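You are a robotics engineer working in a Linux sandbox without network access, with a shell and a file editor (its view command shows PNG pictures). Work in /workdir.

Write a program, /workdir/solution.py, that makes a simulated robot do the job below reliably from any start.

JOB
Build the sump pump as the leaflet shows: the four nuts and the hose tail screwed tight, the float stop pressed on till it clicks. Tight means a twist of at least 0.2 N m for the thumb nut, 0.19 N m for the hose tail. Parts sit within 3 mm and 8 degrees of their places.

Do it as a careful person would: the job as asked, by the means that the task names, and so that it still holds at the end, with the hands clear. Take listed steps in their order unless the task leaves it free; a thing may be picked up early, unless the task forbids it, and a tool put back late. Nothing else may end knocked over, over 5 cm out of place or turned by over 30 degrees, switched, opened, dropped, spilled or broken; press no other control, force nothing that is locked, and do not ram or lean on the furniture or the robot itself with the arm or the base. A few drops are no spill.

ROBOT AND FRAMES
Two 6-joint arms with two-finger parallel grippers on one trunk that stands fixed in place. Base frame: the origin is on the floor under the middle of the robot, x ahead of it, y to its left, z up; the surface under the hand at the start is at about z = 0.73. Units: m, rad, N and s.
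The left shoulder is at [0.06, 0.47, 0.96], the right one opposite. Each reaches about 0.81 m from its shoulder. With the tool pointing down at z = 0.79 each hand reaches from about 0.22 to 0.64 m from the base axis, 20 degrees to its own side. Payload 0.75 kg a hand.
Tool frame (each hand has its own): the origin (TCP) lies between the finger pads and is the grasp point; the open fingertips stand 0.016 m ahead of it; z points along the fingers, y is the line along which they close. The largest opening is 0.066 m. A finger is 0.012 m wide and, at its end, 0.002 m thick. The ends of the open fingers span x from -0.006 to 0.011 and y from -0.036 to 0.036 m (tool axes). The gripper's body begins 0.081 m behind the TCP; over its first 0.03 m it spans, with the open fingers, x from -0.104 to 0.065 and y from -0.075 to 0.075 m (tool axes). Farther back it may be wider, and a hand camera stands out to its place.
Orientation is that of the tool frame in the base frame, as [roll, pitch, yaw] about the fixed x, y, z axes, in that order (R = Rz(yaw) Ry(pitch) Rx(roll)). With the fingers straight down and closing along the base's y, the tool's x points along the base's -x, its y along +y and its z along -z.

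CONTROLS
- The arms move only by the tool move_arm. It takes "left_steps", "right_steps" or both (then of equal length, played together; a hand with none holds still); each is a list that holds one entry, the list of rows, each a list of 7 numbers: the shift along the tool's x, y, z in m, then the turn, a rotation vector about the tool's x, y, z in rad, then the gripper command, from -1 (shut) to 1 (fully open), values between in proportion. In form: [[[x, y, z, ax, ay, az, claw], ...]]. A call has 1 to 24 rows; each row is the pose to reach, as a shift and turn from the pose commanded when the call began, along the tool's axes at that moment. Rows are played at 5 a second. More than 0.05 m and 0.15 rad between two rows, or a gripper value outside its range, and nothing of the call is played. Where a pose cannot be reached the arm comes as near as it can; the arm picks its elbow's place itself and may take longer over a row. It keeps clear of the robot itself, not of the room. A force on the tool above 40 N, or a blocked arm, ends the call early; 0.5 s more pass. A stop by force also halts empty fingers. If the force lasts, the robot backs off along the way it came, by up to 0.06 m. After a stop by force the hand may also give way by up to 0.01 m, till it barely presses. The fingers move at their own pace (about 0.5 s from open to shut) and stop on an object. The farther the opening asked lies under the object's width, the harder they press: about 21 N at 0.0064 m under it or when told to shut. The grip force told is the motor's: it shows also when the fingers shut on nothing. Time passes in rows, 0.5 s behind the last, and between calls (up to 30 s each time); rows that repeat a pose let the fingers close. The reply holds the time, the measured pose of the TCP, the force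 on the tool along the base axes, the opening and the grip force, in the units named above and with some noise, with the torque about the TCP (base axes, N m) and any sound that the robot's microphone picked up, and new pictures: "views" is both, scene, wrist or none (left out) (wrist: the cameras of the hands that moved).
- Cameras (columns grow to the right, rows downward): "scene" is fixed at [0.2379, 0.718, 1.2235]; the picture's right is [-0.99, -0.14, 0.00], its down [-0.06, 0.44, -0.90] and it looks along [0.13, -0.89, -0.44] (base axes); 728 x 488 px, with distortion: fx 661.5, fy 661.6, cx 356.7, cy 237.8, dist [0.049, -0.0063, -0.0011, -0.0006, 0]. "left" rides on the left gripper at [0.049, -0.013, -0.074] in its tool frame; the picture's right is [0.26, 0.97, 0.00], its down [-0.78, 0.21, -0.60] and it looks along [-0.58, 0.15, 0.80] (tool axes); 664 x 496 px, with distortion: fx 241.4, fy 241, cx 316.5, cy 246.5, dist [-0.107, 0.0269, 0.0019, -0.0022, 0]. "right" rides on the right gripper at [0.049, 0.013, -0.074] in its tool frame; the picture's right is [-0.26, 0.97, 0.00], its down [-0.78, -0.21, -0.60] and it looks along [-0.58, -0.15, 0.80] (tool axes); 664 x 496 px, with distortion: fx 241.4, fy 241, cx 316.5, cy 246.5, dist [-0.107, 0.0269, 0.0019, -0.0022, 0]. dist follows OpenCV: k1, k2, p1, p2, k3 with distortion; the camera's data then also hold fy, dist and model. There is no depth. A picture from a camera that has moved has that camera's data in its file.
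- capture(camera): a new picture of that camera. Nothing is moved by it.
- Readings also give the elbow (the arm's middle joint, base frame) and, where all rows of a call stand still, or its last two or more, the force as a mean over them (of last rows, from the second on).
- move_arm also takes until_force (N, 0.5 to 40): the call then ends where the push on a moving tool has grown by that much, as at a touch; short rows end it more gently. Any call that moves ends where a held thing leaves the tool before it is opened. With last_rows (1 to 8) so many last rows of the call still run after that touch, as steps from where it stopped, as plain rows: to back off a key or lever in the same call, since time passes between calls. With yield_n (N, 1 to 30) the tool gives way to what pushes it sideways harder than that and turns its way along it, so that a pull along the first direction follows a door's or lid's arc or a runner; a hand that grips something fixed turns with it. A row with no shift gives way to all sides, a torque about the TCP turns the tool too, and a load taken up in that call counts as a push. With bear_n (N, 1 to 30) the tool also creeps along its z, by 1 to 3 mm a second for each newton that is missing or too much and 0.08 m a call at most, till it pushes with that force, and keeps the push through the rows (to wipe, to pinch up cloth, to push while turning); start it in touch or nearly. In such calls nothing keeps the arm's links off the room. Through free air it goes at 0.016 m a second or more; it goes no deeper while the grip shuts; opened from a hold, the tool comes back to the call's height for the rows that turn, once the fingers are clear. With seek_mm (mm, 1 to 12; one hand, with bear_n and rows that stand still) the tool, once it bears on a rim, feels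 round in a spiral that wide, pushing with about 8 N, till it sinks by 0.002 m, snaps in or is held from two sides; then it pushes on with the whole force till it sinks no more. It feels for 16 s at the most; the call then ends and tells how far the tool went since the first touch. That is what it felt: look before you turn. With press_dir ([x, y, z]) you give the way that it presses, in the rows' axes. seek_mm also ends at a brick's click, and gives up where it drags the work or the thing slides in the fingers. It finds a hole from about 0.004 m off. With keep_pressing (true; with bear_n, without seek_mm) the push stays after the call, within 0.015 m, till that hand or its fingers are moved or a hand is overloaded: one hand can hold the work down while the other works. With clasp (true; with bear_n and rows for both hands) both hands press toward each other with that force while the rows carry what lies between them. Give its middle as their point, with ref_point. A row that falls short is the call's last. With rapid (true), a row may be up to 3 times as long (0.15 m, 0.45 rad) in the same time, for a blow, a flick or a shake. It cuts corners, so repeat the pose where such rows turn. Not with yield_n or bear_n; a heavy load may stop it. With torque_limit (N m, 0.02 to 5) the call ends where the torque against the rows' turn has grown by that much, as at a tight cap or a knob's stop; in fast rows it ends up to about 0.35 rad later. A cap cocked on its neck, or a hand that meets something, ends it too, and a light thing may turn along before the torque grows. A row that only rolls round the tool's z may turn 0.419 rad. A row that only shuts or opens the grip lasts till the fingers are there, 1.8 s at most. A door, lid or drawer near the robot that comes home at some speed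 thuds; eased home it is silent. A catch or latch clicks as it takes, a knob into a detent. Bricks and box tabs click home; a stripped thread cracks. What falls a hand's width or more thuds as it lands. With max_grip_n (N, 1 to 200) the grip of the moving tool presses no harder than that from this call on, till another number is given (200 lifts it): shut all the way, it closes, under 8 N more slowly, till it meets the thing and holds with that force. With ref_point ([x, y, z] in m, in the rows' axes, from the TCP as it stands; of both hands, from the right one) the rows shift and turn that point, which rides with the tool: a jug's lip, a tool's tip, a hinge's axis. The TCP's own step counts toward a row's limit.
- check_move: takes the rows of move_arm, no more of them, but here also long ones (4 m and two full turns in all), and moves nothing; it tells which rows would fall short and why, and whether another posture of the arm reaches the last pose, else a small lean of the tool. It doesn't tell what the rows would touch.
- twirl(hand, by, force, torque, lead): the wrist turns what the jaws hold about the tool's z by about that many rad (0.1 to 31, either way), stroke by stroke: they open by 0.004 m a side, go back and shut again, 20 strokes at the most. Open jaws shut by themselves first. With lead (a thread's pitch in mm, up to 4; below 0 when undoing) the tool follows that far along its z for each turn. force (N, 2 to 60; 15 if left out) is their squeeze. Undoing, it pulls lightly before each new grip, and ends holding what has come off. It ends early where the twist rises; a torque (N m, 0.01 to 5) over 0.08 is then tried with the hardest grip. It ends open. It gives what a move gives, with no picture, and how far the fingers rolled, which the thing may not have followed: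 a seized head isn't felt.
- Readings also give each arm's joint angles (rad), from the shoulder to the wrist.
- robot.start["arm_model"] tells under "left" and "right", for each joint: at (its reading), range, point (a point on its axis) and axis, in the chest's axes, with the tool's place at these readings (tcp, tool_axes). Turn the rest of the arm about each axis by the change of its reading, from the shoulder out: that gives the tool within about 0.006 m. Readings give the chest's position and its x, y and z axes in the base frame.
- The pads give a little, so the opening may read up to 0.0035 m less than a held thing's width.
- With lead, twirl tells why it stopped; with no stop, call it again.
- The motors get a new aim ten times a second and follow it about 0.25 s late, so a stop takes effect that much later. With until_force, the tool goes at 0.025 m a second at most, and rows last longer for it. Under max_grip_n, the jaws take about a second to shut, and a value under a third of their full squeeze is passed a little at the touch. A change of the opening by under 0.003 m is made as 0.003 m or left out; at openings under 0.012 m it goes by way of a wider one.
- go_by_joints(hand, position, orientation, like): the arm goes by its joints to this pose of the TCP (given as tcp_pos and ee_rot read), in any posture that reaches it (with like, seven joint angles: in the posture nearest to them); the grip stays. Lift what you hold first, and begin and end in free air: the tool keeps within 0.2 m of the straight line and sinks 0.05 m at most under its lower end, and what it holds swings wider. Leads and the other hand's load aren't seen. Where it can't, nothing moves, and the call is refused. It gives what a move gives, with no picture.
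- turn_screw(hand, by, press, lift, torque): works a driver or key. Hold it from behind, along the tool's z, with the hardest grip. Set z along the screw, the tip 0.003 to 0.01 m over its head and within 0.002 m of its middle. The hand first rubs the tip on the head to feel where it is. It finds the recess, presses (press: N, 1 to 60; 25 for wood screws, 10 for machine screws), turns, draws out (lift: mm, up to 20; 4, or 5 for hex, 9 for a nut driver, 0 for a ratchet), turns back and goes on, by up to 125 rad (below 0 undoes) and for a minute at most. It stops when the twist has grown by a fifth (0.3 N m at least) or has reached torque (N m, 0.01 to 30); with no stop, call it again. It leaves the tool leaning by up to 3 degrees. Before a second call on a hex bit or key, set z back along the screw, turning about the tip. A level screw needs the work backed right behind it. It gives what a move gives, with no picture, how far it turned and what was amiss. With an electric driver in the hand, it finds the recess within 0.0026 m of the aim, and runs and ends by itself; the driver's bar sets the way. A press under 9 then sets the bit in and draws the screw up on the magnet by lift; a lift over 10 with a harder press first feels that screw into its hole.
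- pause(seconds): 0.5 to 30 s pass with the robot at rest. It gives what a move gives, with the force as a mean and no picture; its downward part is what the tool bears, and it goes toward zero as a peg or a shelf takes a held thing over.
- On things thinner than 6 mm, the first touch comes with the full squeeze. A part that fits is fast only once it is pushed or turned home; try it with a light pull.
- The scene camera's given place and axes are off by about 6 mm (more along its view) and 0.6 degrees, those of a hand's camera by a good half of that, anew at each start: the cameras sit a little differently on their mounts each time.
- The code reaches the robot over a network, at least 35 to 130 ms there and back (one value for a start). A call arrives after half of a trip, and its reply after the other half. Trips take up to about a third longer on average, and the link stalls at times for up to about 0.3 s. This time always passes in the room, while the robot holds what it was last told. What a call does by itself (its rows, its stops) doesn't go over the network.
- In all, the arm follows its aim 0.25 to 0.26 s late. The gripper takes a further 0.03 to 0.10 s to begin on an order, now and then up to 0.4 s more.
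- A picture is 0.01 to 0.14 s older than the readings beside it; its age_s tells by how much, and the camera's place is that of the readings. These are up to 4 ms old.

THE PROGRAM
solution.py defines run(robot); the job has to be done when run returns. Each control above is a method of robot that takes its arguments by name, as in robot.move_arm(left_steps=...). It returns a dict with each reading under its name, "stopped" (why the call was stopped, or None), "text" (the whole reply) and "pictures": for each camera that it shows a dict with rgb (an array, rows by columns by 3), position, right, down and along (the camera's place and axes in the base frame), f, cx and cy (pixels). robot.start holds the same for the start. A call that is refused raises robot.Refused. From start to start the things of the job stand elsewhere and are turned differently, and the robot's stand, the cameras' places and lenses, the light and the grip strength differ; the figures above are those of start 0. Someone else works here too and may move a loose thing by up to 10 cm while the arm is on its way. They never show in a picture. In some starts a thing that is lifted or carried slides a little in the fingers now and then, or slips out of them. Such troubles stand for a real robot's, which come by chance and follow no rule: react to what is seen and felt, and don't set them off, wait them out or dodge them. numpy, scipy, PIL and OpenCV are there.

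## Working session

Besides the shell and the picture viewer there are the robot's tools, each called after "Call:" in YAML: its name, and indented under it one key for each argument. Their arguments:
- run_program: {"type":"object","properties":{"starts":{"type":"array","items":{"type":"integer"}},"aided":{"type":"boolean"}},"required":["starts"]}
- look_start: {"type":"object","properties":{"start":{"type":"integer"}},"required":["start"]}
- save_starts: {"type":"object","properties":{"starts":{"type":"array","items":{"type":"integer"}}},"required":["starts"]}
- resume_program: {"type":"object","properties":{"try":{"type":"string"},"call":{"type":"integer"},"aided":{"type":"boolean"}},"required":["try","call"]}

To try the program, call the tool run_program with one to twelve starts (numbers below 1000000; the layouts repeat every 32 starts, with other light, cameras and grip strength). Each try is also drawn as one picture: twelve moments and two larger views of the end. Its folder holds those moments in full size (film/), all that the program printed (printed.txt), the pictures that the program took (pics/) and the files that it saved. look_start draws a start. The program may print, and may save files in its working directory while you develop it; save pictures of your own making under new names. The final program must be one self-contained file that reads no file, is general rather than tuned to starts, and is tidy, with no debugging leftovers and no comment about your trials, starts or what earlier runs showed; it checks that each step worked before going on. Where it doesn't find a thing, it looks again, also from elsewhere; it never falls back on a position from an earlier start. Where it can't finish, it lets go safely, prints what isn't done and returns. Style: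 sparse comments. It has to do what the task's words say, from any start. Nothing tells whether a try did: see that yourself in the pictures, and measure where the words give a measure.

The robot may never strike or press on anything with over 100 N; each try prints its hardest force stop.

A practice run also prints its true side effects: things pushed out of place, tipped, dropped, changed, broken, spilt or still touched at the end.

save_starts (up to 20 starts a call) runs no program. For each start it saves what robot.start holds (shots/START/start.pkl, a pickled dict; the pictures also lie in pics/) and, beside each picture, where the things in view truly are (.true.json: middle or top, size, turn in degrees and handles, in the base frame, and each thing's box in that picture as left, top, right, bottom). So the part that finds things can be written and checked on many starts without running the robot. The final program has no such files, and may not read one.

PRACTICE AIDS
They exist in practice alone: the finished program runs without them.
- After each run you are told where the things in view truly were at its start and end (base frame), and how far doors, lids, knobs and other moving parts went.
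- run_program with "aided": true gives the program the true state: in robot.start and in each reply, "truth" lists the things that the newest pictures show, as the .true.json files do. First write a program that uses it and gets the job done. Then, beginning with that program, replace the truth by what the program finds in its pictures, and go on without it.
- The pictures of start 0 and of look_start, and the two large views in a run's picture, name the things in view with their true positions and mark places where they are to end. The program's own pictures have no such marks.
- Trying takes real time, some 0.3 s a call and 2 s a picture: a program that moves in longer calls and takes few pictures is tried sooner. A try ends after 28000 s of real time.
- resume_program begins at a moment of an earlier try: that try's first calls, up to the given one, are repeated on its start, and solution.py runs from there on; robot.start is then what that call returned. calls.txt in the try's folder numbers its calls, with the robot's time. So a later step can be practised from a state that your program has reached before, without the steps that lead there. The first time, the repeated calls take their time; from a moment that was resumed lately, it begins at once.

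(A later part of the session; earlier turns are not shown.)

```bash
cd /workdir; cat src/i_bench.py; cat src/e_hand.py
```

```text
# ---------------------------------------------------------------- the bench

ROOM = (Shape().block((450, 0), (400, 900), 0, TABLE / MM).block((0, 0), (190, 900), 0, 835)
        .tube(90, 0, 1000, at=(60, 470)).tube(90, 0, 1000, at=(60, -470)), np.eye(4))
PLANK = Shape().block((0, 0), BOARD_HALF / MM + 2, -12, 0)
LEAFLET = Shape().block((100, 0), (100, 250), -50, 320)
COVER = Shape().block((0, 0), (300, 700), -70, 48)
CRUISE = BOARD + 0.064
AROUND = 0.1 * np.array([X, Y, -X, -Y])
SEEN, LIKELY = 0.45, 0.54
PLAINEST_FIRST = CASING, MOTOR, FLOAT, SEAL, VALVE, STOP, NUT, IMPELLER, SCREEN, WASHER, TAIL, BUSH, SHAFT


def sigmas(side, height, lean, spin):
    return np.array([side, side, height, lean, lean, spin])


class Bench:
    """The two arms and what is known about the things in front of them."""

    def __init__(self, robot):
        self.arms = [Arm(robot, 'right'), Arm(robot, 'left')]
        self.board, self.surveyed = shift((0.46, -0.08, BOARD)), False
        self.foot, self.foot_doubt, self.parts, self.racks, self.pump = None, None, [], [], []

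    def bodies(self, *but):
        return [p.body for p in self.parts if not (p.arm or p.lost or p in but)]

    def loose(self):
        return [p for p in self.parts if p.place is None and not (p.arm or p.lost)]

    def things(self, *but):
        leaflet = self.board @ pose(rot(Y * 0.4), (BOARD_HALF[0] + 0.015, 0, TABLE - BOARD))
        return [ROOM, (PLANK, self.board), (LEAFLET, leaflet)] + self.racks + self.bodies(*but)

    def obstacles(self):
        """What a travelling hand keeps off: also a layer over the bench in which something may stand unseen."""
        return self.things() + [(COVER, lifted(self.board, 0 if self.surveyed else 0.06))]

    def park(self, arm):
        T = pose(DOWN, arm.shoulder + (0.27, 0, 0.02))
        if norm(arm.T[:3, 3] - T[:3, 3]) > 0.03:
            arm.travel(T, self.obstacles())

    def visit(self, arm, T, opening=None):
        """Bring a hand to a pose, with the other arm out of its way."""
        self.park(self.arms[arm is self.arms[0]])
        arm.travel(T, self.obstacles(), opening)

    def nearest(self, point):
        return min(self.arms, key=lambda arm: norm(point - arm.shoulder))

    def look(self, point, distance, along=-Z, arm=None, **options):
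        """A list with a picture of a point from about this direction; empty where the arm cannot get there."""
        arm = arm or self.nearest(point)
        T = arm.viewpoint(point, self.obstacles(), distance, along, **options)
        if T is None:
            return []
        self.visit(arm, T, None if arm.load else OPEN)
        return [arm.picture()]

    def calibrate(self):
        """Look at the foot from several sides with each arm: that shows the arms' errors, and the board."""
        views, sights = [], []

        def own():
            return [view for view, _, _ in sights if view.arm is arm]

        def sight(view):
            views.append(view)
            if arm.fingers < 0.92:
                arm.find_fingers(view)
            refresh(view)
            starts = [self.foot.T] if own() else [T for _, T in foot_guesses(view)]
            best = max((fit([view], FOOT.shape, T, [0.02] * 3 + [0.06] * 3, (8, 6, 4, 2, 1, 1)) for T in starts),
                       key=lambda f: f.score)
            log('foot', arm.name, best.score, best.count)  #D
            if best.score > 0.55 and best.count > 170:
                if self.foot is None:
                    self.foot = Part(FOOT, best.T)
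                    self.foot.place, self.parts = np.eye(4), [self.foot]
                sights.append((view, inv(view.T) @ best.T, best.cov))
                self.foot.T = calibrate(self.arms, self.foot.T, sights)

        for arm in self.arms:
            for spot in (None, (0.42, -0.08), (0.42, 0.04), (0.42, -0.22), (0.32, -0.08), (0.52, -0.08), (0.42, 0.2)):
                for view in self.look(np.array([*spot, PLATE]), 0.3, arm=arm) if spot else [arm.picture()]:
                    sight(view)
                if own():
                    break
            else:
                raise Trouble(f'the {arm.name} camera does not find the pump foot')
            out = unit((self.foot.middle - arm.shoulder) * (1, 1, 0))
            side = np.cross(Z, out)
            for k, (distance, spin, lean) in enumerate((
                    (0.24, 0, 0.5 * out), (0.24, 90, 0.5 * side), (0.24, 150, 0 * out), (0.24, -90, 0.4 * out),
                    (0.3, 150, 0.5 * out), (0.3, -60, out - 0.5 * side), (0.32, 60, out + 0.5 * side), (0.3, 0, out))):
                if k < 4 or len(own()) < 4:
                    spins = spin, spin - 30, spin + 30
                    for view in self.look(self.foot.T[:3, 3], distance, lean - Z, arm, spins=spins):
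                        sight(view)
        for view in views:
            refresh(view)
        for arm in self.arms:
            arm.wood = wood_colour(own(), self.foot.T)
        self.board = Map(views).board()
        self.join(self.foot)

    def survey(self):
        points = [(x, y, 0) for k, y in enumerate((0.42, 0.21, 0, -0.21, -0.42))
                  for x in (-0.15, 0, 0.14)[::1 if k % 2 else -1]]
        return [view for point in apply(self.board, points) for view in self.look(point, 0.25)]

    def identify(self, views):
        """Find all parts in pictures of the whole bench: first those that are plain to see, then the others."""
        chart = Map(views)
        self.board, self.surveyed = chart.board(), True
        self.parts = [self.foot] + [Part(kind, self.foot.T) for kind in PLAINEST_FIRST for _ in range(kind.number)]
        for part in self.parts[1:]:
            part.lost = True
        for least, kind in itertools.product((LIKELY, SEEN - 0.07), PLAINEST_FIRST):
            lost = [part for part in self.parts if part.kind is kind and part.lost]
            matches = lost and find(views, chart, self.board, kind, len(lost), self.bodies(), bool(kind.rack))
            for part, found in zip(lost, matches):
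                if found.score > least:
                    self.adopt(part, found, views)

    def adopt(self, part, found, views):
        kind, point = part.kind, found.middle
        part.T, part.lost, part.shape = found.T, False, kind.racked if found.racked else kind.shape
        part.unsure = found.score < SURE - 0.1 * found.racked or found.T[2, 2] < 0.995
        part.unsure |= kind.round and not found.racked and beyond(self.board, point) > -kind.radius
        if found.racked:
            self.racks.append((kind.rack[1], found.T))
        if kind is MOTOR:
            options = [part.T @ pose(rot(Z * k * np.pi / 2)) for k in range(4)]
            proof = np.array([sum(label_proof(view, T, self.bodies(part)) for view in views) for T in options])
            second, first = np.argsort(proof)[2:]
            part.T, part.unsure = options[first], part.unsure or proof[first] - proof[second] < 15
            log('label', proof)  #D
        log('found', kind.name, found.score, point / MM, angle(found.T[:3, 2], Z) / DEG, part.unsure, truly(kind, part.T))  #D

    def inspect(self, part, point, guesses=()):
        """Look closely from several sides for a loose part near a point: its match, or None, and the pictures."""
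        kind = part.kind
        if kind is MOTOR:
            views = [v for a in range(4) for v in self.look(point, 0.2, rot(Z * a * np.pi / 2) @ guesses[0][:3, 1] - Z)]
        else:
            distance = 0.15 + kind.radius / 2 + kind.height / 2
            sides = [0 * X, 0.6 * Y * np.sign(point[1])] + [0.6 * X] * (kind is SHAFT)
            views = [v for side in sides for v in self.look(point, distance + 0.02 * side.any(), side - Z)]
        ways = [(False, False)] + [(True, False, guesses)] * kind.round + [(False, True)] * (part.shape is kind.racked)
        matches = [match(views, kind, point, self.board, self.bodies(part), 0.012 + 0.2 * kind.height, *way)
                   for way in (ways if kind.round else [(False, False, guesses)]) if views]
        matches = [m for m in matches if m and not (m.racked and norm((m.middle - part.middle)[:2]) > 0.011)]
        found = max(matches, key=lambda m: m.gain + 5 * m.racked, default=None)
        log('inspect', kind.name, found and found.score)  #D
        return found, views

    def candidates(self, part):
        """Close looks at a loose part's last place, then at likely places round it and all over the bench."""
        kind, point, views, tried = part.kind, part.middle, [], []
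        if not part.lost:
            yield self.inspect(part, point, [part.T])
        elif on_foot(point, self.bodies()):
            fallen = landing(kind, resting(kind, part.T[:3, :3], point, PLATE), self.bodies())
            for T in (part.goal, fallen)[part.goal is None:]:
                yield self.inspect(part, apply(T, kind.shape.middle), [T, fallen])
        for stage in ([0 * X], AROUND, None):
            views += (self.survey() if stage is None else
                      [v for d in stage for v in self.look(point * (1, 1, 0) + Z * BOARD + d, 0.25)])
            chart = Map(views)
            matches = [m for racked in {False, part.shape is kind.racked}
                       for m in find(views, chart, self.board, kind, 1, self.bodies(part), racked, strayed=True)]
            for found in sorted(matches, key=lambda m: -m.score)[:2 + 2 * (stage is None)]:
                new = all(norm(found.middle - p) > 0.01 for p in tried)
                if new and found.score > (0.35 if stage is None else SEEN):
                    tried.append(found.middle)
                    yield self.inspect(part, found.middle, [found.T])

    def search(self, part):
        """Find a loose part anew. A faint match, or one that was of no use before, waits for a better one."""
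        best = (SEEN - 0.05, None, None)
        for found, views in self.candidates(part):
            merit = found.score - 0.04 * sum(norm(found.middle - p) < 0.015 for p in part.sightings) if found else 0
            best = max(best, (merit, found, views), key=lambda b: b[0])
            if merit > LIKELY:
                break
        if best[1]:
            self.adopt(part, *best[1:])
            part.sightings.append(part.middle)
        part.lost, part.unsure = not best[1], False
        return not part.lost

    def review(self, point):
        """Look round a point, and search for the loose parts there that are not where they were."""
        views = [view for d in AROUND for view in self.look(point * (1, 1, 0) + Z * BOARD + d, 0.25)]
        for part in self.loose():
            if norm(part.middle - point) < 0.2:
                kind, others, racked = part.kind, self.bodies(part), part.shape is part.kind.racked
                found = match(views, kind, part.middle, self.board, others, 0.008, False, racked, [part.T])
                log('review', kind.name, found and found.score, found and norm(found.middle - part.middle) / MM)  #D
                if not found or found.score < SEEN or norm(found.middle - part.middle) > 0.012:
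                    self.search(part)

    def see(self, view, part, T, cov, reach=0.0, others=None, guesses=(), plane=(X, Y)):
        """Fit a part near a pose that is known with this covariance; it is also sought within a reach of it."""
        kind = part.kind
        loads = [(arm.load.kind.shape, arm.T @ arm.load.held) for arm in self.arms if arm.load not in (None, part)]
        others = occluders([view], kind, apply(T, kind.shape.middle), (others or self.bodies(part)) + loads)
        starts = [T, *guesses]
        if reach:
            straight, *turned = (sweep([view], kind, part.shape, S, reach, others, plane) for S in starts)
            starts = [T] + [poses[0] for _, poses in [straight] + sorted(turned, key=lambda s: -s[0])[:4]]
        spreads = (4,) * int(kind.radius > 0.04) + (2.5, 1.5, 1, 1)
        fits = [fit([view], part.shape, S, cov, spreads, T, others) for S in starts]
        for f in fits:
            x = gap(T, f.T)
            f.score *= min(1, 0.6 + colour_share(view, kind, f.T, others))
            f.good, f.gain = f.score > SEEN, (f.count + 10) * (f.score - 0.3) - min(x @ np.linalg.solve(cov, x), 8)
        found = max(fits, key=lambda f: f.gain)
        shot(view, part, found, others)  #D
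        log('  see', kind.name, found.score, int(found.count), 'col', colour_share(view, kind, found.T, others), gap(T, found.T)[:3] / MM, gap(T, found.T)[3:] / DEG, truly(kind, found.T))  #D
        return found

    def join(self, part):
        """From now on this fitted part helps to locate the pump."""
        self.pump.append(part)
        self.foot.shape = Group([(p.kind.shape, p.place) for p in self.pump])

    def locate(self, view, fresh=False):
        """Bring the pump's pose up to date, as this hand sees it from here; False if the picture is not clear."""
        if fresh:
            T, cov = level(self.foot.T, PLATE), doubt(sigmas(0.005, 0.003, 0.012, 0.03))
        else:
            T, cov = self.foot.T, 3 * self.foot_doubt + doubt([0.0005] * 3 + [0.004] * 3)
        found = self.see(view, self.foot, T, cov, 0.012 * fresh, self.bodies(*self.pump) + [(SLAB, self.board)])
        if found.score < SEEN or found.count < 90:
            return False
        self.foot_doubt = found.cov
        for part in self.parts:
            if part.place is not None:
                part.T = found.T @ part.place
        return True

    def find_pump(self, arm):
        """Look for the pump from above, wherever it may have been moved."""
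        for offset in (0 * X, 0.1 * Y, -0.1 * Y):
            for view in self.look(self.foot.middle + offset, 0.24, arm=arm):
                last = self.foot.T
                for T in [last] + [T for _, T in foot_guesses(view)]:
                    self.foot.T = fit([view], self.foot.shape, T, sigmas(0.02, 0.005, 0.03, 0.06), (8, 6, 4)).T
                    if self.locate(view, fresh=True):
                        return
                self.foot.T = last
        raise Trouble('the pump was not found')


# ---------------------------------------------------------------- the hand

OPEN = 0.0661
TIP, EYE = np.array([2.7, 0, 16.2]) * MM, np.array([49, 0, -74]) * MM
PITCH = np.array([0, 1, 1, 0, 1, 0], bool)
STIFFNESS = np.array([260, 260, 180, 120, 120, 120])
# Cross-sections of a finger: z, x from, x to, y from, y to (mm, y counted from the pad).
FINGER = np.array([(16.2, -2.3, 7.7, 0, 1.8), (-25, -15.7, 16.4, 3.5, 18.5), (-38, -22, 19, 4.5, 23),
                   (-50, -28, 29, 5, 24), (-62, -29, 30, 6, 25), (-72, -22, 23, 7, 25)])


def finger_corners(section, width, side):
    z, x0, x1, y0, y1 = section
    return np.array([(x, side * (width / MM / 2 + y), z) for x, y in ((x0, y0), (x1, y0), (x1, y1), (x0, y1))]) * MM


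def finger_edges(width):
    shape = Shape()
    for side in (1, -1):
        tip, root = (finger_corners(s, width, side) / MM for s in FINGER[:2])
        shape.line(tip[0], tip[1], 4).line(tip[0], root[0]).line(tip[2], root[2])
    return shape


def finger_section(z):
    return [np.interp(-z, -FINGER[:, 0], v) for v in FINGER.T]


def finger_depth(view, tool, width):
    """For each pixel the depth at which it meets a finger, rather too near than too far."""
    depth, slices = np.full(view.free.shape, 9.0, np.float32), []
    levels = np.r_[np.linspace(16.2, -25, 10), -31, -38, -44, -50, -56, -62, -72]
    for side, pair in itertools.product((1, -1), zip(levels, levels[1:])):
        P = np.vstack([finger_corners(finger_section(z), width, side) for z in pair])
        P = P[:, None, None] + np.linspace(0, 1, 4)[:, None] * (P[None, :, None] - P[:, None, None])
        Q = apply(inv(view.T) @ tool, P.reshape(-1, 3))
        slices.append((Q[:, 2].min(), cv2.convexHull(np.round(np.clip(view.lens(Q), -2000, 2000)).astype(np.int32))))
    for near, hull in sorted(slices, key=lambda s: -s[0]):
        cv2.fillConvexPoly(depth, hull, near)
    depth[-45:] = 0
    return cv2.erode(depth, np.ones((5, 5), np.uint8)).astype(np.float16)


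@functools.cache
def hand_balls(millimetres):
    """Balls that cover the hand at an opening."""
    balls = []
    for z, side in itertools.product((16.2, 12, 8, 3, -2, -8, -15, -23, -31, -39, -48, -58, -70), (1, -1)):
        c = finger_corners(finger_section(z), millimetres * MM, side)
        for a, b in zip(c, np.roll(c, 1, 0)):
            n = int(norm(b - a) / (0.004 + (16 - z) * 8e-5)) + 1
            balls += [(*(a + (b - a) * k / n) / MM, 0) for k in range(n)]
    balls += [(x, y, -95, 15) for x in (-11, 11) for y in range(-64, 65, 16)]
    balls += [(0, 0, z, 33) for z in range(-115, -230, -20)]
    balls += [(x, y, -84, 14) for x in (32, 52) for y in (-13, 13)]
    balls += [(x, y, z, 18) for x, z in ((-50, -122), (-72, -118), (-92, -104), (-95, -125)) for y in (-14, 14)]
    return np.array(balls) * MM


def ahead(P):
    """Which points, given in the tool's frame, the hand's camera has in view in front of the fingers."""
    x, y, z = np.moveaxis(P - EYE, -1, 0)
    return (x > -0.48 * z) & (x < 0.15 * z) & (abs(y) < 1.1 * z)


def upward(T):
    return T[:3, 2] if T[2, 2] > 0.9 else Z


class Arm:
    """One arm. Poses are true poses: joint offsets and the camera's mount are corrected, friction is led."""

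    def __init__(self, robot, name):
        self.robot, self.name = robot, name
        start, side = robot.start, 1 if name == 'left' else -1
        self.shoulder = np.array(start['chest position']) + (0.06, 0.47 * side, 0)
        self.signs = np.array([-side, 1, 1, -side, 1, -side])
        self.offsets = np.zeros(6)
        # Where each joint rests beside its command after a move backward and after a move forward.
        self.lag = np.array([[6, 33, 17, 3, 3, 6], [-6, 8, 1, -3, -1, -6]]) * 1e-3
        self.way = np.ones(6, int)
        self.opening, self.load, self.heard, self.wood = OPEN, None, '', None
        self.read(start)
        self.command, self.synced = self.T, False
        self.mount = self.named_mount = inv(self.T) @ View(start['pictures'][name]).T
        self.fingers = 0.7

    @property
    def q(self):
        return self.reading + self.offsets

    @property
    def T(self):
        return links(self.shoulder, self.q)[0]

    def read(self, reply):
        q = np.array(reply[self.name + '_joint angles'])[[0, 1, 3, 4, 5, 6]] * self.signs
        T = links(self.shoulder, q)[0]
        R = Rotation.from_euler('xyz', reply[self.name + '_ee_rot']).as_matrix()
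        weight = np.array([6.0] * 3 + [1.2] * 3)
        J = jacobian(self.shoulder, q, T[:3, 3]) * weight[:, None]
        error = np.r_[reply[self.name + '_tcp_pos'] - T[:3, 3], rotvec(R @ T[:3, :3].T)] * weight
        self.reading = self.aim = q + np.linalg.solve(J.T @ J + np.eye(6), J.T @ error)
        self.width, self.moment = reply[self.name + '_grip_width'], np.array(reply[self.name + '_moment'])
        self.heard += str(reply.get('heard', ''))
        self.reply = reply  #D

    def sync(self):
        """Make the commanded pose known by naming it outright."""
        T = links(self.shoulder, np.clip(self.reading - self.lag.mean(0), LOW, HIGH - 0.01))[0]
        self.read(self.robot.go_by_joints(hand=self.name, position=T[:3, 3].tolist(),
                                          orientation=Rotation.from_matrix(T[:3, :3]).as_euler('xyz').tolist()))
        self.command, self.synced = T, True

    def send(self, poses, openings, **options):
        rows = [[*gap(self.command, T).tolist(), float(2 * w / OPEN - 1)] for T, w in zip(poses, openings)]
        reply = self.robot.move_arm(**{self.name + '_steps': [rows]}, **options)
        self.read(reply)
        self.command, self.opening = poses[-1], openings[-1]
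        note(self, reply)  #D
        if reply['stopped'] or 'out of reach' in reply['text']:
            self.command, self.synced = links(self.shoulder, self.reading)[0], False
            raise Trouble(f"the {self.name} arm: {reply['stopped'] or 'out of reach'}")

    def drive(self, orders, openings, **options):
        """Command these joint angles one after the other, in rows that are short enough."""
        poses, widths = [self.command], []
        for order, width in zip(orders, np.broadcast_to(openings, len(orders))):
            order[1:3] = min(order[1], HIGH[1] - 0.003), max(order[2], CRANK + 0.15)
            last, x = poses[-1], gap(poses[-1], links(self.shoulder, order)[0])
            n = int(max(norm(x[:3]) / 0.048, norm(x[3:]) / 0.145) / (3 if options.get('rapid') else 1)) + 1
            poses += [last @ step(x * k / n) for k in range(1, n + 1)]
            widths += [min(width, OPEN)] * n
        for k in range(0, len(widths), 24):
            self.send(poses[k + 1:k + 25], widths[k:k + 24], **options)

    def play(self, path, opening=None, touching=False):
        """Move through joint angles. In free air the friction is learnt anew."""
        if np.isnan(path[-1]).any():
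            raise Trouble(f'the {self.name} arm cannot reach a pose')
        aim, orders, moving = self.aim, [], np.zeros(6, bool)
        for q in (q - self.offsets for q in path if not np.isnan(q).any()):
            far = abs(q - aim) > 0.0012
            self.way, aim, moving = np.where(far, q > aim, self.way), np.where(far, q, aim), moving | far
            orders.append(q - np.where(moving | touching & PITCH, self.lag[self.way, range(6)], self.lag.mean(0)))
        self.drive(orders, self.opening if opening is None else opening)
        if touching:
            self.aim = np.where(moving | PITCH, aim, self.aim)
        elif self.synced:
            error = np.clip(self.reading - q, -0.02, 0.02) * moving
            self.lag[self.way, range(6)] += 0.35 * error
            self.lag[1 - self.way, range(6)] += 0.15 * error

    def roll(self, q, rolls, openings):
        """Roll the wrist briskly about joint angles q; while the fingers are open the other joints return to q."""
        far = abs(q - self.q) > 0.002
        self.way = np.where(far, q > self.q, self.way)
        lags = [np.where(far & (width > 0), self.lag[self.way, range(6)], self.lag.mean(0)) for width in openings]
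        self.drive(q - self.offsets - lags + np.outer(rolls, np.eye(6)[5]), openings, rapid=True)

    def clasp(self, opening, **options):
        """Move only the fingers."""
        aim = self.aim
        self.send([self.command] * 2, [min(opening, OPEN)] * 2, **options)
        self.aim = aim

    def line(self, T, pace):
        start = self.T
        x = gap(start, T)
        n = int(max(norm(x[:3]) / pace, norm(x[3:]) / (4 * pace))) + 1
        return solve(self.shoulder, np.array([start @ step(x * k / n) for k in range(1, n + 1)]))

    def go(self, T, pace=0.02, **options):
        self.play(self.line(T, pace), **options)

    def rise(self, height, pace=0.007):
        """Go straight up, as far as the arm reaches; False if the hand is held back."""
        start, lag, path = self.T, self.lag.copy(), self.line(lifted(self.T, height), pace)
        kept = np.cumprod(path[:, 2] > CRANK + 0.16) > 0
        if kept.any():
            self.play(path[kept])
        free = (self.T - start)[2, 3] > 0.5 * height * kept.mean() - 0.005
        self.lag = self.lag if free else lag
        return free

    def pull(self, force):
        """Draw the load off a peg with an upward force, as the soft joints may wedge it; False if it stays."""
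        start = self.T
        self.play([self.pressing(lifted(start, h), -force) for h in np.linspace(0, 0.012, 7)], touching=True)
        return (self.T - start)[2, 3] > 0.008

    def height(self, goal):
        """How far the load is above a pose."""
        return (self.T @ self.load.held - goal)[:3, 3] @ upward(goal)

    def over(self, goal, height):
        """The tool's pose that holds the load so far above a pose."""
        return shift(upward(goal) * height) @ goal @ inv(self.load.held)

    def pressing(self, T, force):
        """The joint angles that make the soft joints press straight down at a pose."""
        q = solve(self.shoulder, T)
        return q - force * jacobian(self.shoulder, q, T[:3, 3])[2] / STIFFNESS

    def settle(self, T, point=TIP, within=0.0005, tries=3, pace=0.006):
        """Go to a pose and correct until a point of the hand is there; False if the hand is held up above it."""
        lag = self.lag.copy()
        for k in range(tries + 3):
            self.go(T, pace)
            error = apply(self.T, point) - apply(T, point)
            if k and error[2] > max(0.005, 0.85 * above):
                self.lag = lag
                return False
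            if norm(error * (1, 1, 0.4)) < (within if k < tries - 1 else max(2 * within, 0.0015)):
                break
            above = error[2]
        return True

    def balls(self):
        """Balls that cover the hand and what it holds."""
        if self.load:
            return np.vstack([hand_balls(int(self.width / MM)), skin_balls(self.load.kind.shape, self.load.held)])
        return hand_balls(round(self.opening / MM))

    def route(self, goal, things, margin=0.015):
        """A way for the joints that keeps the hand off the things, over higher and higher detours."""
        balls, ends = self.balls(), (self.q, goal)

        def room(q):
            return clearance(moved(links(self.shoulder, q)[0], balls), things, margin)

        def raised(q, height):
            T = lifted(links(self.shoulder, q)[0], height)
            inward = unit((self.shoulder - T[:3, 3]) * (1, 1, 0))
            for back in np.arange(0, 0.2, 0.005):
                if strain(self.shoulder, shift(inward * back) @ T) < np.inf:
                    return solve(self.shoulder, shift(inward * back) @ T)
            return q

        spots = [(links(self.shoulder, q)[0][:3, 3], room(q) - 0.003) for q in ends]
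        top = max(p[2] for p, _ in spots)
        best = (-np.inf, None)
        for height in (None, 0, 0.02, 0.05, 0.08, 0.12, 0.17):
            stops = [] if height is None else [raised(q, top + height - p[2]) for q, (p, _) in zip(ends, spots)]
            stops, path = [ends[0], *stops, ends[1]], []
            for a, b in zip(stops, stops[1:]):
                x = gap(links(self.shoulder, a)[0], links(self.shoulder, b)[0])
                n = int(max(norm(x[:3]) / 0.012, abs(b - a).max() / 0.06)) + 1
                path += [a + (b - a) * k / n for k in range(1, n + 1)]
            worst = 0
            for q in path:
                p = links(self.shoulder, q)[0][:3, 3]
                need = min(margin, *(gap0 + 0.15 * norm(p - p0) for p0, gap0 in spots))
                worst = min(worst, room(q) - need)
                if worst < best[0]:
                    break
            best = max(best, (worst, path), key=lambda b: b[0])
            if worst == 0:
                break
        if best[0] < -0.01:
            raise Trouble(f'the {self.name} arm finds no free way')
        return best[1]

    def travel(self, T, things, opening=None):
        goal = solve(self.shoulder, T)
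        if np.isnan(goal).any():
            raise Trouble(f'the {self.name} arm cannot reach a pose')
        if not self.synced:
            self.sync()
        self.opening = max(self.opening, opening or 0)
        path = self.route(goal, things)
        n = len(path)
        self.play([path[k] for k in range(n) if k < 1 or k >= n - 2 or (n - k) % 2 == 0] + path[-1:], opening)

    def viewpoint(self, point, things, distance, along=-Z, spins=range(0, 360, 20)):
        """The handiest tool pose that shows a point above the fingers from about this direction, or None."""
        ray = self.mount[:3, :3] @ unit([0, -0.5, 1])
        out = unit((point - self.shoulder) * (1, 1, 0))
        q0, options = self.q, []
        for lean, spin in itertools.product((0, 0.15, 0.3, 0.5, 0.75, 1.1), spins):
            v = unit(along + lean * out)
            R = rot(v * spin * DEG) @ rot(swing(-Z, v)) @ rot(Z * heading(out)) @ DOWN @ rot(swing(ray, Z))
            T = pose(R, point - v * distance - R @ self.mount[:3, 3])
            if strain(self.shoulder, T) < np.inf:
                q = solve(self.shoulder, T)
                options.append((5 * lean + 0.3 * abs(q - q0).max() + 0.3 * abs(q[3]), T))
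        for _, T in sorted(options, key=lambda o: o[0]):
            if clearance(moved(T, self.balls()), things) > 0.015:
                return T

    def picture(self):
        view = View(self.robot.capture(camera=self.name)['pictures'][self.name], self.T @ self.mount)
        view.arm, view.reading, view.width = self, self.reading, self.width
        view.free = finger_depth(view, self.T, self.width)
        return view

    def find_fingers(self, view):
        """Correct the camera's mount by where the fingertips show, if they show better than before."""
        bare = view.bare()
        bare.T = self.named_mount
        shape, sigma = finger_edges(view.width), [0.005] * 3 + [0.004] * 3
        best = max((fit([bare], shape, shift(d), sigma, (8, 5, 3, 2, 1, 1), np.eye(4))
                    for d in itertools.product((-0.005, 0, 0.005), repeat=3)), key=lambda f: f.score)
        log('fingers', self.name, best.score, best.T[:3, 3] / MM)  #D
        if best.score > self.fingers:
            self.mount, self.fingers = inv(best.T) @ self.named_mount, best.score
```

```bash
cd /workdir; cat src/j_handling.py; cat dev/ed.py; cat dev/build.py; cat solution.py; cat dev/full.py
```

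```text
# ---------------------------------------------------------------- taking and setting down

SPINS = np.array([pose(rot(Z * a * DEG)) for a in range(0, 360, 15)])
PADS = TIP - Z * 0.005
RELAY_TOLL = 1.5
LANDMARKS = FOOT.shape.points(24)[0]
Stance = collections.namedtuple('Stance', 'cost arm T tool width opening')
Move = collections.namedtuple('Move', 'cost take put direct')


def twins(kind, T, flipped=False):
    """The poses in which a part looks and fits as it does in this one."""
    if not kind.round:
        return T[None]
    if T[2, 2] < 0.99:
        T = T @ pose(rot(Z * np.arctan2(T[2, 1], T[2, 0])))
    ends = [T] + [T @ turn(Y * np.pi, kind.shape.middle)] * bool(flipped and kind.two_way and T[2, 2] < 0.7)
    return np.concatenate([end @ SPINS for end in ends])


def headroom(T, kind):
    """How far a part has to be lifted for the journey."""
    return max(0.045, CRUISE - skin_balls(kind.shape, T)[:, 2].min())


def perched(kind, T):
    """Whether this is a washer on the tip of the float rod."""
    return kind is WASHER and T[2, 3] > PLATE + 0.07


class Handler(Bench):
    """Takes parts and sets them down."""

    def __init__(self, robot):
        super().__init__(robot)
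        self.failures, self.dice, self.doubted = 0, np.random.default_rng(1), None

    def spots(self, part, avoid, anyhow=False):
        """Free places on the board, away from some points: for each the part's equal poses there, and a toll.

        Anyhow, a held part is laid down as it lies in the fingers; a washer aslant, so that it topples.
        """
        kind = part.kind
        free = (beyond(self.board, GRID) < 0.012).astype(np.uint8)
        for shape, T in self.bodies(part) + self.racks:
            cv2.fillConvexPoly(free, cv2.convexHull(cells(apply(T, shape.skin()))[:, ::-1].copy()), 0)
        free[tuple(cells(avoid[avoid[:, 2] < BOARD + kind.height + 0.02]).T)] = 0
        room = cv2.distanceTransform(free, cv2.DIST_L2, 5) * PITCH_XY
        ways = [(S[:3, :3], SPINS[:1], 0) for S in SPINS[::2]]
        if kind.round:
            ways = [(np.eye(3), SPINS[::2], 2 * (kind is SHAFT))]
            if kind is SHAFT or (part.T[2, 2] < 0.7 and kind not in (WASHER, SEAL)):
                ways += [(S[:3, :3] @ rot(Y * np.pi / 2), SPINS[::12], 1) for S in SPINS[::3]]
        if anyhow:
            slant = rot(X * 0.4 * (kind is WASHER))
            ways = [(S[:3, :3] @ slant @ DOWN @ part.held[:3, :3], SPINS[:1], 0) for S in SPINS[::4]]
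        for x, y in itertools.product(np.arange(-0.135, 0.136, 0.03), np.arange(-0.36, 0.361, 0.03)):
            for R, spins, toll in ways:
                T = resting(kind, R, apply(self.board, (x, y, 0)), BOARD + 0.007 * anyhow)
                least = room[tuple(cells(apply(T, kind.shape.skin()[::3])).T)].min()
                if least > 0.012:
                    yield T @ spins, toll + 20 * max(0, 0.035 - least)

    def stance(self, part, grasp, poses, strains, rise, taking, things):
        """The best of these ways for the hand to stand at a part, or None."""
        arm, hold, width, _ = grasp
        best, things = None, things + [(part.kind.shape, None)]
        for k in np.argsort(strains):
            if not strains[k] < (best.cost if best else np.inf):
                break
            tool, things[-1] = poses[k] @ hold, (part.kind.shape, poses[k])
            for extra, toll in ((0.014, 0), (0.008, 0.3)) if taking else [(0.007, 0)]:
                opening = min(width + extra, OPEN)
                balls = moved(tool, hand_balls(int(opening / MM)))
                lever = np.linalg.norm(balls[:, :3] - apply(tool, TIP), axis=1) - opening / 2
                balls[:, 3] += np.clip(0.08 * lever, 0, 0.006)
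                room = 0.004
                for height in (0, 0.01, 0.025, (0.025 + rise) / 2, rise):
                    if room > -0.003:
                        room = clearance(balls + (0, 0, height, 0), things if taking else things[:-1], room)
                cost = strains[k] + toll + 250 * (0.004 - room) + 3000 * max(0, -0.001 - room) * (not part.arm)
                if room > -0.003 and (best is None or cost < best.cost):
                    best = Stance(cost, arm, poses[k], tool, width, opening)
                if room == 0.004:
                    break
        return best

    def plan(self, part, goal, rise, spots=(), ignored=()):
        """The first move on the cheapest way to a goal, straight or by one of the spots; None if there is none.

        Costs begin as what the joints alone allow, and the room for the hand is checked only where it matters.
        """
        kind, things = part.kind, self.things(part, *ignored)
        grasps = [(arm, *grasp) for arm in self.arms for grasp in kind.grasps]
        grasps += [(part.arm, inv(part.held), part.arm.width, 0)] if part.arm else []
        stops = [twins(kind, part.T, True), twins(kind, part.T if goal is None else goal)] + [s for s, _ in spots]
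        rises = [headroom(part.T, kind), rise] + [headroom(s[0], kind) for s, _ in spots]
        sizes = [len(s) for s in stops]
        poses, ends = np.concatenate(stops), np.cumsum([0] + sizes)
        lifts = np.repeat([shift(Z * h) for h in rises], sizes, 0)
        strains = self.dice.random((len(grasps), len(poses))) * 0.4 * min(self.failures, 3)
        for row, grasp in zip(strains, grasps):
            tools, spare = poses @ grasp[1], not (part.arm and grasp is grasps[-1])
            row += np.maximum(*(strain(grasp[0].shoulder, T, spare) for T in (tools, lifts @ tools)))
            row += np.where(tools[:, 2, 2] < -0.1, 2 * abs(tools[:, 2, 1]), np.inf)
            final = slice(ends[1], ends[2])
            row[final] += np.inf if goal is None else self.blindness(tools[final], rise, (kind.shape, grasp[1]))
        costs = np.minimum.reduceat(strains, ends[:-1], 1)
        base, known, unknown = np.array([[g[3]] for g in grasps]), {}, np.ones(costs.shape, bool)
        if part.arm:
            costs[:, 0], costs[-1, 0], unknown[:, 0], known[len(grasps) - 1, 0] = np.inf, 0, False, None
        tolls = np.array([np.inf, 0] + [RELAY_TOLL * (1 + part.relays) + toll for _, toll in spots])
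        hope = np.array([12 + 3 * (1 - s[0, 2, 2]) + 5 * norm(s[0, :3, 3] - self.foot.T[:3, 3]) for s in stops])
        hope += np.inf if part.relays > 2 and goal is not None else 0
        while True:
            guess = costs + (len(known) / 150) ** 2 * unknown
            there, on = base + guess + guess[:, :1], (base + guess + guess[:, 1:2])[:len(grasps) - bool(part.arm)]
            rest = np.where(np.arange(len(stops)) == 1, 0, np.minimum(on.min(0), hope))
            total = there.min(0) + rest + tolls
            stop = total.argmin()
            if total[stop] == np.inf or (goal is not None and costs[:, 1].min() == np.inf):
                return None
            first, second = there[:, stop].argmin(), on[:, stop].argmin()
            onward = bool(stop > 1 and rest[stop] < hope[stop])
            needed = [(first, 0), (first, stop)] + [(second, 1), (second, stop)] * onward
            g, s = next((key for key in needed if key not in known), (None, None))
            if g is None:
                return Move(total[stop], known[first, 0], known[first, stop], stop == 1)
            known[g, s] = self.stance(part, grasps[g], stops[s], strains[g, ends[s]:ends[s + 1]], rises[s],
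                                      s != 1 and not (part.arm and g == len(grasps) - 1), things)
            costs[g, s], unknown[g, s] = known[g, s].cost if known[g, s] else np.inf, False

    def blindness(self, tools, rise, load=None):
        """A cost for tool poses from which the camera sees little of the pump past the fingers and their load."""
        P = (apply(self.foot.T, LANDMARKS) - Z * rise / 2 - tools[:, None, :3, 3]) @ tools[:, :3, :3]
        shown = ahead(P)
        if load:
            shape, hold = load
            shown[shown] = ~shape.hides(apply(hold, EYE), apply(hold, P[shown]))
        return np.interp(shown.mean(1), (0, 0.05, 0.18, 0.32), (8, 3, 0.7, 0))

    def bring(self, part, goal, rise, avoid=Z[None]):
        """Get a part into a hand that can put it at the goal, and return the stance there.

        With no goal the part is set down on a free spot.
        """
        for _ in range(12):
            if not part.arm and (part.lost or part.unsure) and not self.search(part):
                raise Trouble(f'the {part.kind.name} was not found')
            aim, part.T = None if part.unsure else goal, part.T if part.arm else self.grounded(part)
            move, spots = self.plan(part, aim, rise), []
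            if move is None or move.cost > RELAY_TOLL + 0.6:
                spots = list(self.spots(part, avoid))
                move = self.plan(part, aim, rise, spots)
            if move is None and part.arm:
                move = self.plan(part, None, rise, list(self.spots(part, avoid, anyhow=True)))
            show(part, move)  #D
            if goal is not None and not part.arm:
                wish = move or self.plan(part, aim, rise, spots, self.loose())
                if wish and self.unblock(part, wish.take, (-0.001, 0.002, -1)[self.failures % 3] if move else 0.002):
                    continue
            if move is None and not part.arm and self.failures and self.rake(part):
                continue
            if move is None:
                part.unsure = not part.arm
                raise Trouble(f'no way was found to move the {part.kind.name}')
            if not part.arm:
                self.take(part, move.take)
            elif move.direct:
                return move.put
            else:
                self.set_down(part, move.put)
                if goal is None:
                    return None
        raise Trouble(f'the {part.kind.name} could not be brought to its place')

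    def grounded(self, part):
        """A resting part's pose, put on the board or the table where it seems to be in them, or thin and just over."""
        low = min(apply(part.T, part.kind.shape.skin()), key=lambda p: p[2])
        over = low[2] - (BOARD if low[2] > BOARD - 0.006 and beyond(self.board, low) < 0 else TABLE)
        thin = part.kind in (WASHER, SEAL) and part.shape is not part.kind.racked
        return lifted(part.T, -over * (over < 0.007 * thin))

    def unblock(self, part, stance, room):
        """Move away a loose neighbour that leaves the hand less than this room at a part; False if there is none."""
        hand = hand_balls(int(stance.opening / MM))
        balls = np.vstack([moved(lifted(stance.tool, h), hand) for h in (0, 0.015, 0.04)])
        for other in self.loose():
            if other is not part and clearance(balls, [other.body]) < room:
                self.bring(other, None, 0, balls[:, :3] - np.outer(balls[:, 3], Z))
                return True
        return False

    def rakes(self, part):
        """Ways to draw a part out of a corner by its top: the cost, the arm, its pose and the stroke."""
        things, skin = self.things(part), skin_balls(part.kind.shape, lifted(part.T, 0.004))
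        top, least = np.r_[part.middle[:2], skin[:, 2].max() - 0.004], min(clearance(skin, things), 0) - 0.001
        for way in SPINS[:, :3, 0]:
            if min(clearance(skin + (*way * d, 0), things) for d in (0.004, 0.01, 0.018, 0.026)) < least:
                continue
            space = clearance(np.array([[*top + way * 0.03 + Z * 0.04, 0]]), things, 0.04)
            for arm, lean, S in itertools.product(self.arms, (0, 0.25, 0.5, 0.8), SPINS[::3]):
                R = rot(np.cross(Z, way) * lean) @ S[:3, :3] @ DOWN
                tool = pose(R, top + way * 0.4 * part.kind.radius - R @ TIP)
                poses = [shift(way * d + Z * h) @ tool for d, h in ((0, 0.007), (0, 0.03), (0, 0.06), (0.026, 0.007))]
                cost = max(strain(arm.shoulder, T) for T in poses) + lean - 100 * space
                room = cost < np.inf and min(clearance(moved(T, hand_balls(4)), things, 0.004) for T in poses)
                if room > 0:
                    yield cost - 500 * room + 0.3 * self.failures * self.dice.random(), arm, tool, way * 0.026

    def rake(self, part):
        """Draw a small part into the open with the shut fingertips; False if there is no way."""
        best = part.kind.radius < 0.015 and min(self.rakes(part), key=lambda r: r[0], default=None)
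        if not best:
            return False
        _, arm, tool, stroke = best
        log('RAKE', best[0], arm.name, tool[:3, 2], stroke / MM)  #D
        part.unsure = True
        self.visit(arm, lifted(tool, 0.06), 0.03)
        found = self.see(arm.picture(), part, part.T, doubt(sigmas(0.004, 0.003, 0.02, 0.002)), 0.008)
        tool = shift((found.T - part.T)[:3, 3] * found.good) @ tool
        arm.clasp(0)
        if arm.settle(lifted(tool, 0.007), within=0.001):
            arm.go(lifted(tool, -0.003), pace=0.002, touching=True)
            start, shares = arm.T, np.arange(-0.2, 1.1, 0.07).clip(0)
            arm.play([arm.pressing(shift(stroke * u) @ start, 4) for u in shares], touching=True)
            log('raked', (arm.T - start)[:3, 3] / MM, arm.reply[arm.name + '_wrist_force'])  #D
            part.T = shift((arm.T - start)[:3, 3] * (1, 1, 0)) @ part.T
        self.release(arm, 0)
        return True

    def seize(self, part, stance):
        arm, kind, rise = stance.arm, part.kind, headroom(part.T, part.kind)
        part.T, hold = stance.T, inv(stance.T) @ stance.tool
        lean = 0.02 if part.T[2, 2] > 0.995 else 0.07
        self.visit(arm, lifted(stance.tool, rise), stance.opening)
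        for height, side, reach, within, tries in ((0.022, 0.005, 0.014, 0.001, 2), (0, 0.001, 0.004, 0.0006, 3)):
            cov = doubt(sigmas(side, min(side, 0.003), lean, lean * (2 - 1.9 * kind.round)))
            guesses = [part.T @ turn(lean * S[:3, 0], kind.shape.middle) for S in SPINS[::6] if lean > 0.05]
            found = self.see(arm.picture(), part, part.T, cov, reach, guesses=guesses)
            if not found.good:
                part.unsure = True
                raise Trouble(f'the {kind.name} is not where it was')
            part.T, part.score = found.T, found.score
            x = gap(stance.T, found.T)
            if norm(x[:3]) > 0.015 or norm(x[3:]) > 0.2:
                raise Trouble(f'the {kind.name} has been moved')
            if not arm.settle(lifted(part.T @ hold, height), TIP, within, tries) and not height:
                self.release(arm, stance.opening)
                raise Trouble(f'something is in the way of the fingers at the {kind.name}')
        if apply(stance.tool, TIP)[2] < BOARD + 0.002 and kind in (WASHER, SEAL):
            arm.go(lifted(arm.T, -0.004), pace=0.002, touching=True)
        log('at', gap(part.T @ hold, arm.T)[:3] / MM)  #D
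        arm.clasp(0)
        log('grip', arm.width / MM, stance.width / MM, arm.reply[arm.name + '_grip_force'])  #D
        flipped = kind is WASHER and 0.001 < arm.width < 0.003
        if abs(arm.width + 0.001 - stance.width) > 0.003 and not flipped:
            part.unsure = True
            self.release(arm, stance.opening)
            raise Trouble(f'the fingers missed the {kind.name}')
        part.arm, part.width, part.shape, arm.load = arm, arm.width, kind.shape, part
        held = inv(arm.T) @ part.T
        part.held = part.taken = shift(-Y * apply(held @ hold, TIP)) @ held
        if flipped:
            raise Trouble('the stud washer has flipped in the fingers')

    def take(self, part, stance):
        arm, self.doubted = stance.arm, part.middle
        self.seize(part, stance)
        start, self.doubted = arm.T, None
        for force in (3 * perched(part.kind, part.T), 5, 8):
            if (not force or arm.pull(force)) and self.lift(arm):
                return self.see_load(arm, arm.picture(), 0.0012)
            log('STUCK', force, (arm.T - start)[:3, 3] / MM, arm.reply[arm.name + '_wrist_force'])  #D
            arm.go(start, touching=True)
        self.release(arm, stance.opening)
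        part.unsure = True
        raise Trouble(f'the {part.kind.name} does not come free')

    def lift(self, arm):
        """Go straight up until the hand and its load are free to travel; False if they are held back."""
        balls, things = moved(arm.T, arm.balls()), self.obstacles()
        height = next((h for h in np.arange(0, 0.13, 0.005) if clearance(balls + (0, 0, h, 0), things) > 0.012), 0.13)
        return not height or arm.rise(height + 0.002)

    def see_load(self, arm, view, spread=0.0007):
        """Fit the held part; where it has slid or swung between the pads, find it there."""
        part = arm.load
        T, in_pads, droop = arm.T @ part.held, shift(-PADS) @ part.held, 0.1 if part.kind is SEAL else 0.025
        swings = [X * a for a in (-0.24, -0.16, -0.08, 0.08, 0.16, 0.24) if part.kind is SEAL]
        swings += [Y * a for a in (-0.14, -0.07, 0.07, 0.14) if part.kind is SHAFT]
        found = self.see(view.bare() if part.kind in (WASHER, BUSH) else view, part, T,
                         doubt([spread] * 3 + [droop, 0.06 if part.kind is SHAFT else 0.04, 0.025], in_pads),
                         guesses=[arm.T @ turn(v, PADS) @ part.held for v in swings])
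        if found.score < max(SEEN + 0.05, part.score - 0.12) and found.count > 15:
            swings += [Y * a * DEG for a in range(-84, 90, 12) if a]
            guesses = [arm.T @ part.taken] + [arm.T @ turn(v, PADS) @ part.held for v in swings]
            wide = self.see(view, part, T, doubt([0.007, 0.0012, 0.007, 2 * droop, 0.5, 0.1], in_pads), 0.016,
                            guesses=guesses, plane=arm.T[:3, [0, 2]].T)
            between = apply(inv(wide.T) @ arm.T, PADS + np.outer(np.linspace(-0.5, 0.5, 15) * arm.width, Y))
            if wide.score > found.score + 0.06 and part.kind.shape.distance(between).min() < 0.007:
                found = wide
        if found.count > 15 and found.score < SEEN - 0.07:
            part.T, part.unsure = T, True
            raise Trouble(f'the {part.kind.name} is not seen in the fingers')
        part.T, part.held, part.unsure = found.T, inv(arm.T) @ found.T, False
        part.score = max(found.score, part.score - 0.04)

    def release(self, arm, opening):
        part = arm.load
        arm.go(arm.T, touching=True)
        if part:
            part.T, part.arm, part.held, arm.load = arm.T @ part.held, None, None, None
        arm.clasp(opening)
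        arm.rise(0.02, pace=0.004)
        self.lift(arm)

    def lower(self, arm, goal, floor, stride, lag=0.0045):
        """Lower the load to a height over the goal; False if it is held up on the way."""
        aim = arm.height(goal)
        while aim > floor:
            aim = max(aim - stride, floor)
            arm.go(arm.over(goal, aim), pace=0.002, touching=True)
            log('  lower', aim / MM, gap(goal, arm.T @ arm.load.held)[:3] / MM, arm.reply[arm.name + '_wrist_force'])  #D
            if arm.height(goal) > aim + lag:
                return False
        return True

    def set_down(self, part, stance):
        arm = stance.arm
        self.visit(arm, arm.over(stance.T, CRUISE - BOARD))
        if not part.unsure:
            self.see_load(arm, arm.picture())
        arm.settle(arm.over(stance.T, 0.03 if part.unsure else 0.009), within=0.0015, tries=2)
        self.lower(arm, stance.T, -0.02 if part.unsure else -0.009, 0.004)
        self.release(arm, stance.opening)
        cov = doubt(sigmas(0.003, 0.002, 0.03, 0.002 if part.kind.round else 0.05))
        found = self.see(arm.picture(), part, stance.T, cov, 0.008)
        part.T, part.unsure = found.T if found.good else stance.T, not found.good or found.T[2, 2] < 0.99
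        part.relays += 1

    def recover(self):
        """After trouble: note what has left the fingers, get into free air, and look round where a grasp failed."""
        for arm in self.arms:
            part = arm.load
            if part and part.kind is WASHER and 0.001 < arm.width < 0.007:
                # It has flipped and is pinched by its faces.
                part.held, part.width, part.unsure = pose(rot(X * np.pi / 2), part.held[:3, 3]), arm.width, True
            if part and arm.width < 0.4 * part.width:
                part.T, part.arm, part.held, part.lost, arm.load = arm.T @ part.held, None, None, True, None
            if not arm.load and arm.opening < arm.width - 0.002:
                arm.clasp(arm.width + 0.007)
            self.lift(arm)
        point, self.doubted = self.doubted, None
        if point is not None:
            self.review(point)
def sub(f,a,b,n=1):
    f='/workdir/src/'+f if not f.startswith('/') else f
    s=open(f).read(); assert a in s,(f,a); assert n!=1 or s.count(a)==1,('ambiguous',f,a); open(f,'w').write(s.replace(a,b))
def between(f,a,b,new):
    f='/workdir/src/'+f; s=open(f).read(); i=s.index(a); j=s.index(b,i) if b else len(s); open(f,'w').write(s[:i]+new+s[j:])
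import glob,re
s=''.join(open(f).read() for f in sorted(glob.glob('/workdir/src/*.py')))
s='\n'.join(l for l in s.split('\n') if not l.endswith('#D'))
open('/workdir/final.py','w').write(s); compile(s,'final','exec')
print(len(s.split('\n')),'lines;',sum(len(l)>120 for l in s.split('\n')),'too long')
exec(open('/workdir/dev/full.py').read())
LIMIT.update(troubles=10,real=6200)
_full=run
def prep(b):
    LIMIT.update(until='11nut',troubles=5)
    part=min((p for p in b.parts if p.kind is NUT and p.place is None),key=lambda q:norm(q.middle-b.foot.middle))
    seat=next(s for s in b.seats if not s.done)
    b.persist(lambda:b.bring(part,b.site(seat),0.023),5)
def run(robot):
    if robot.start['t']>100: resumed('046_start152/ck_trouble635.pkl',prep)(robot)
    else: _full(robot)
exec(open('/workdir/dev/xarm.py').read())
import traceback
class Abort(BaseException): pass
LIMIT=dict(troubles=6,real=4200,until=None)
_ck=checkpoint; _N=[0]
def checkpoint(b,tag):
    _ck(b,tag)
    _N[0]+=tag.startswith('trouble')
    if _N[0]>=LIMIT['troubles'] or _time.time()-_T0>LIMIT['real'] or (LIMIT['until'] and tag.startswith(LIMIT['until'])): raise Abort(tag)
_run=run
def guarded(f):
    try: f()
    except Abort as e: log('ABORT',e); print('abort',e)
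    except Exception: log(traceback.format_exc()); print(traceback.format_exc()[-300:])
def run(robot): guarded(lambda:_run(devrobot(robot)))
def resumed(path,prep=None):
    def run(robot):
        def f():
            b=restore(robot,glob.glob('/workdir/runs/'+path)[0])
            if prep: prep(b)
            global Fitter; F=Fitter; Fitter=lambda r:b
            try: _run(_ROBOT[0])
            finally: Fitter=F
        guarded(f)
    return run
START=int(os.getcwd().split('start')[-1]) if 'start' in os.getcwd() else -1
def only(pred):
    m=Fitter.mount
    Fitter.mount=lambda s,seat: m(s,seat) if pred(s,seat) else None
def farnut(b,seat):
    d=lambda s:min(norm((b.site(s)[:3,3]-a.shoulder)[:2]) for a in b.arms)
    return seat.kind is NUT and d(seat)==max(d(s) for s in b.seats if s.kind is NUT)
```

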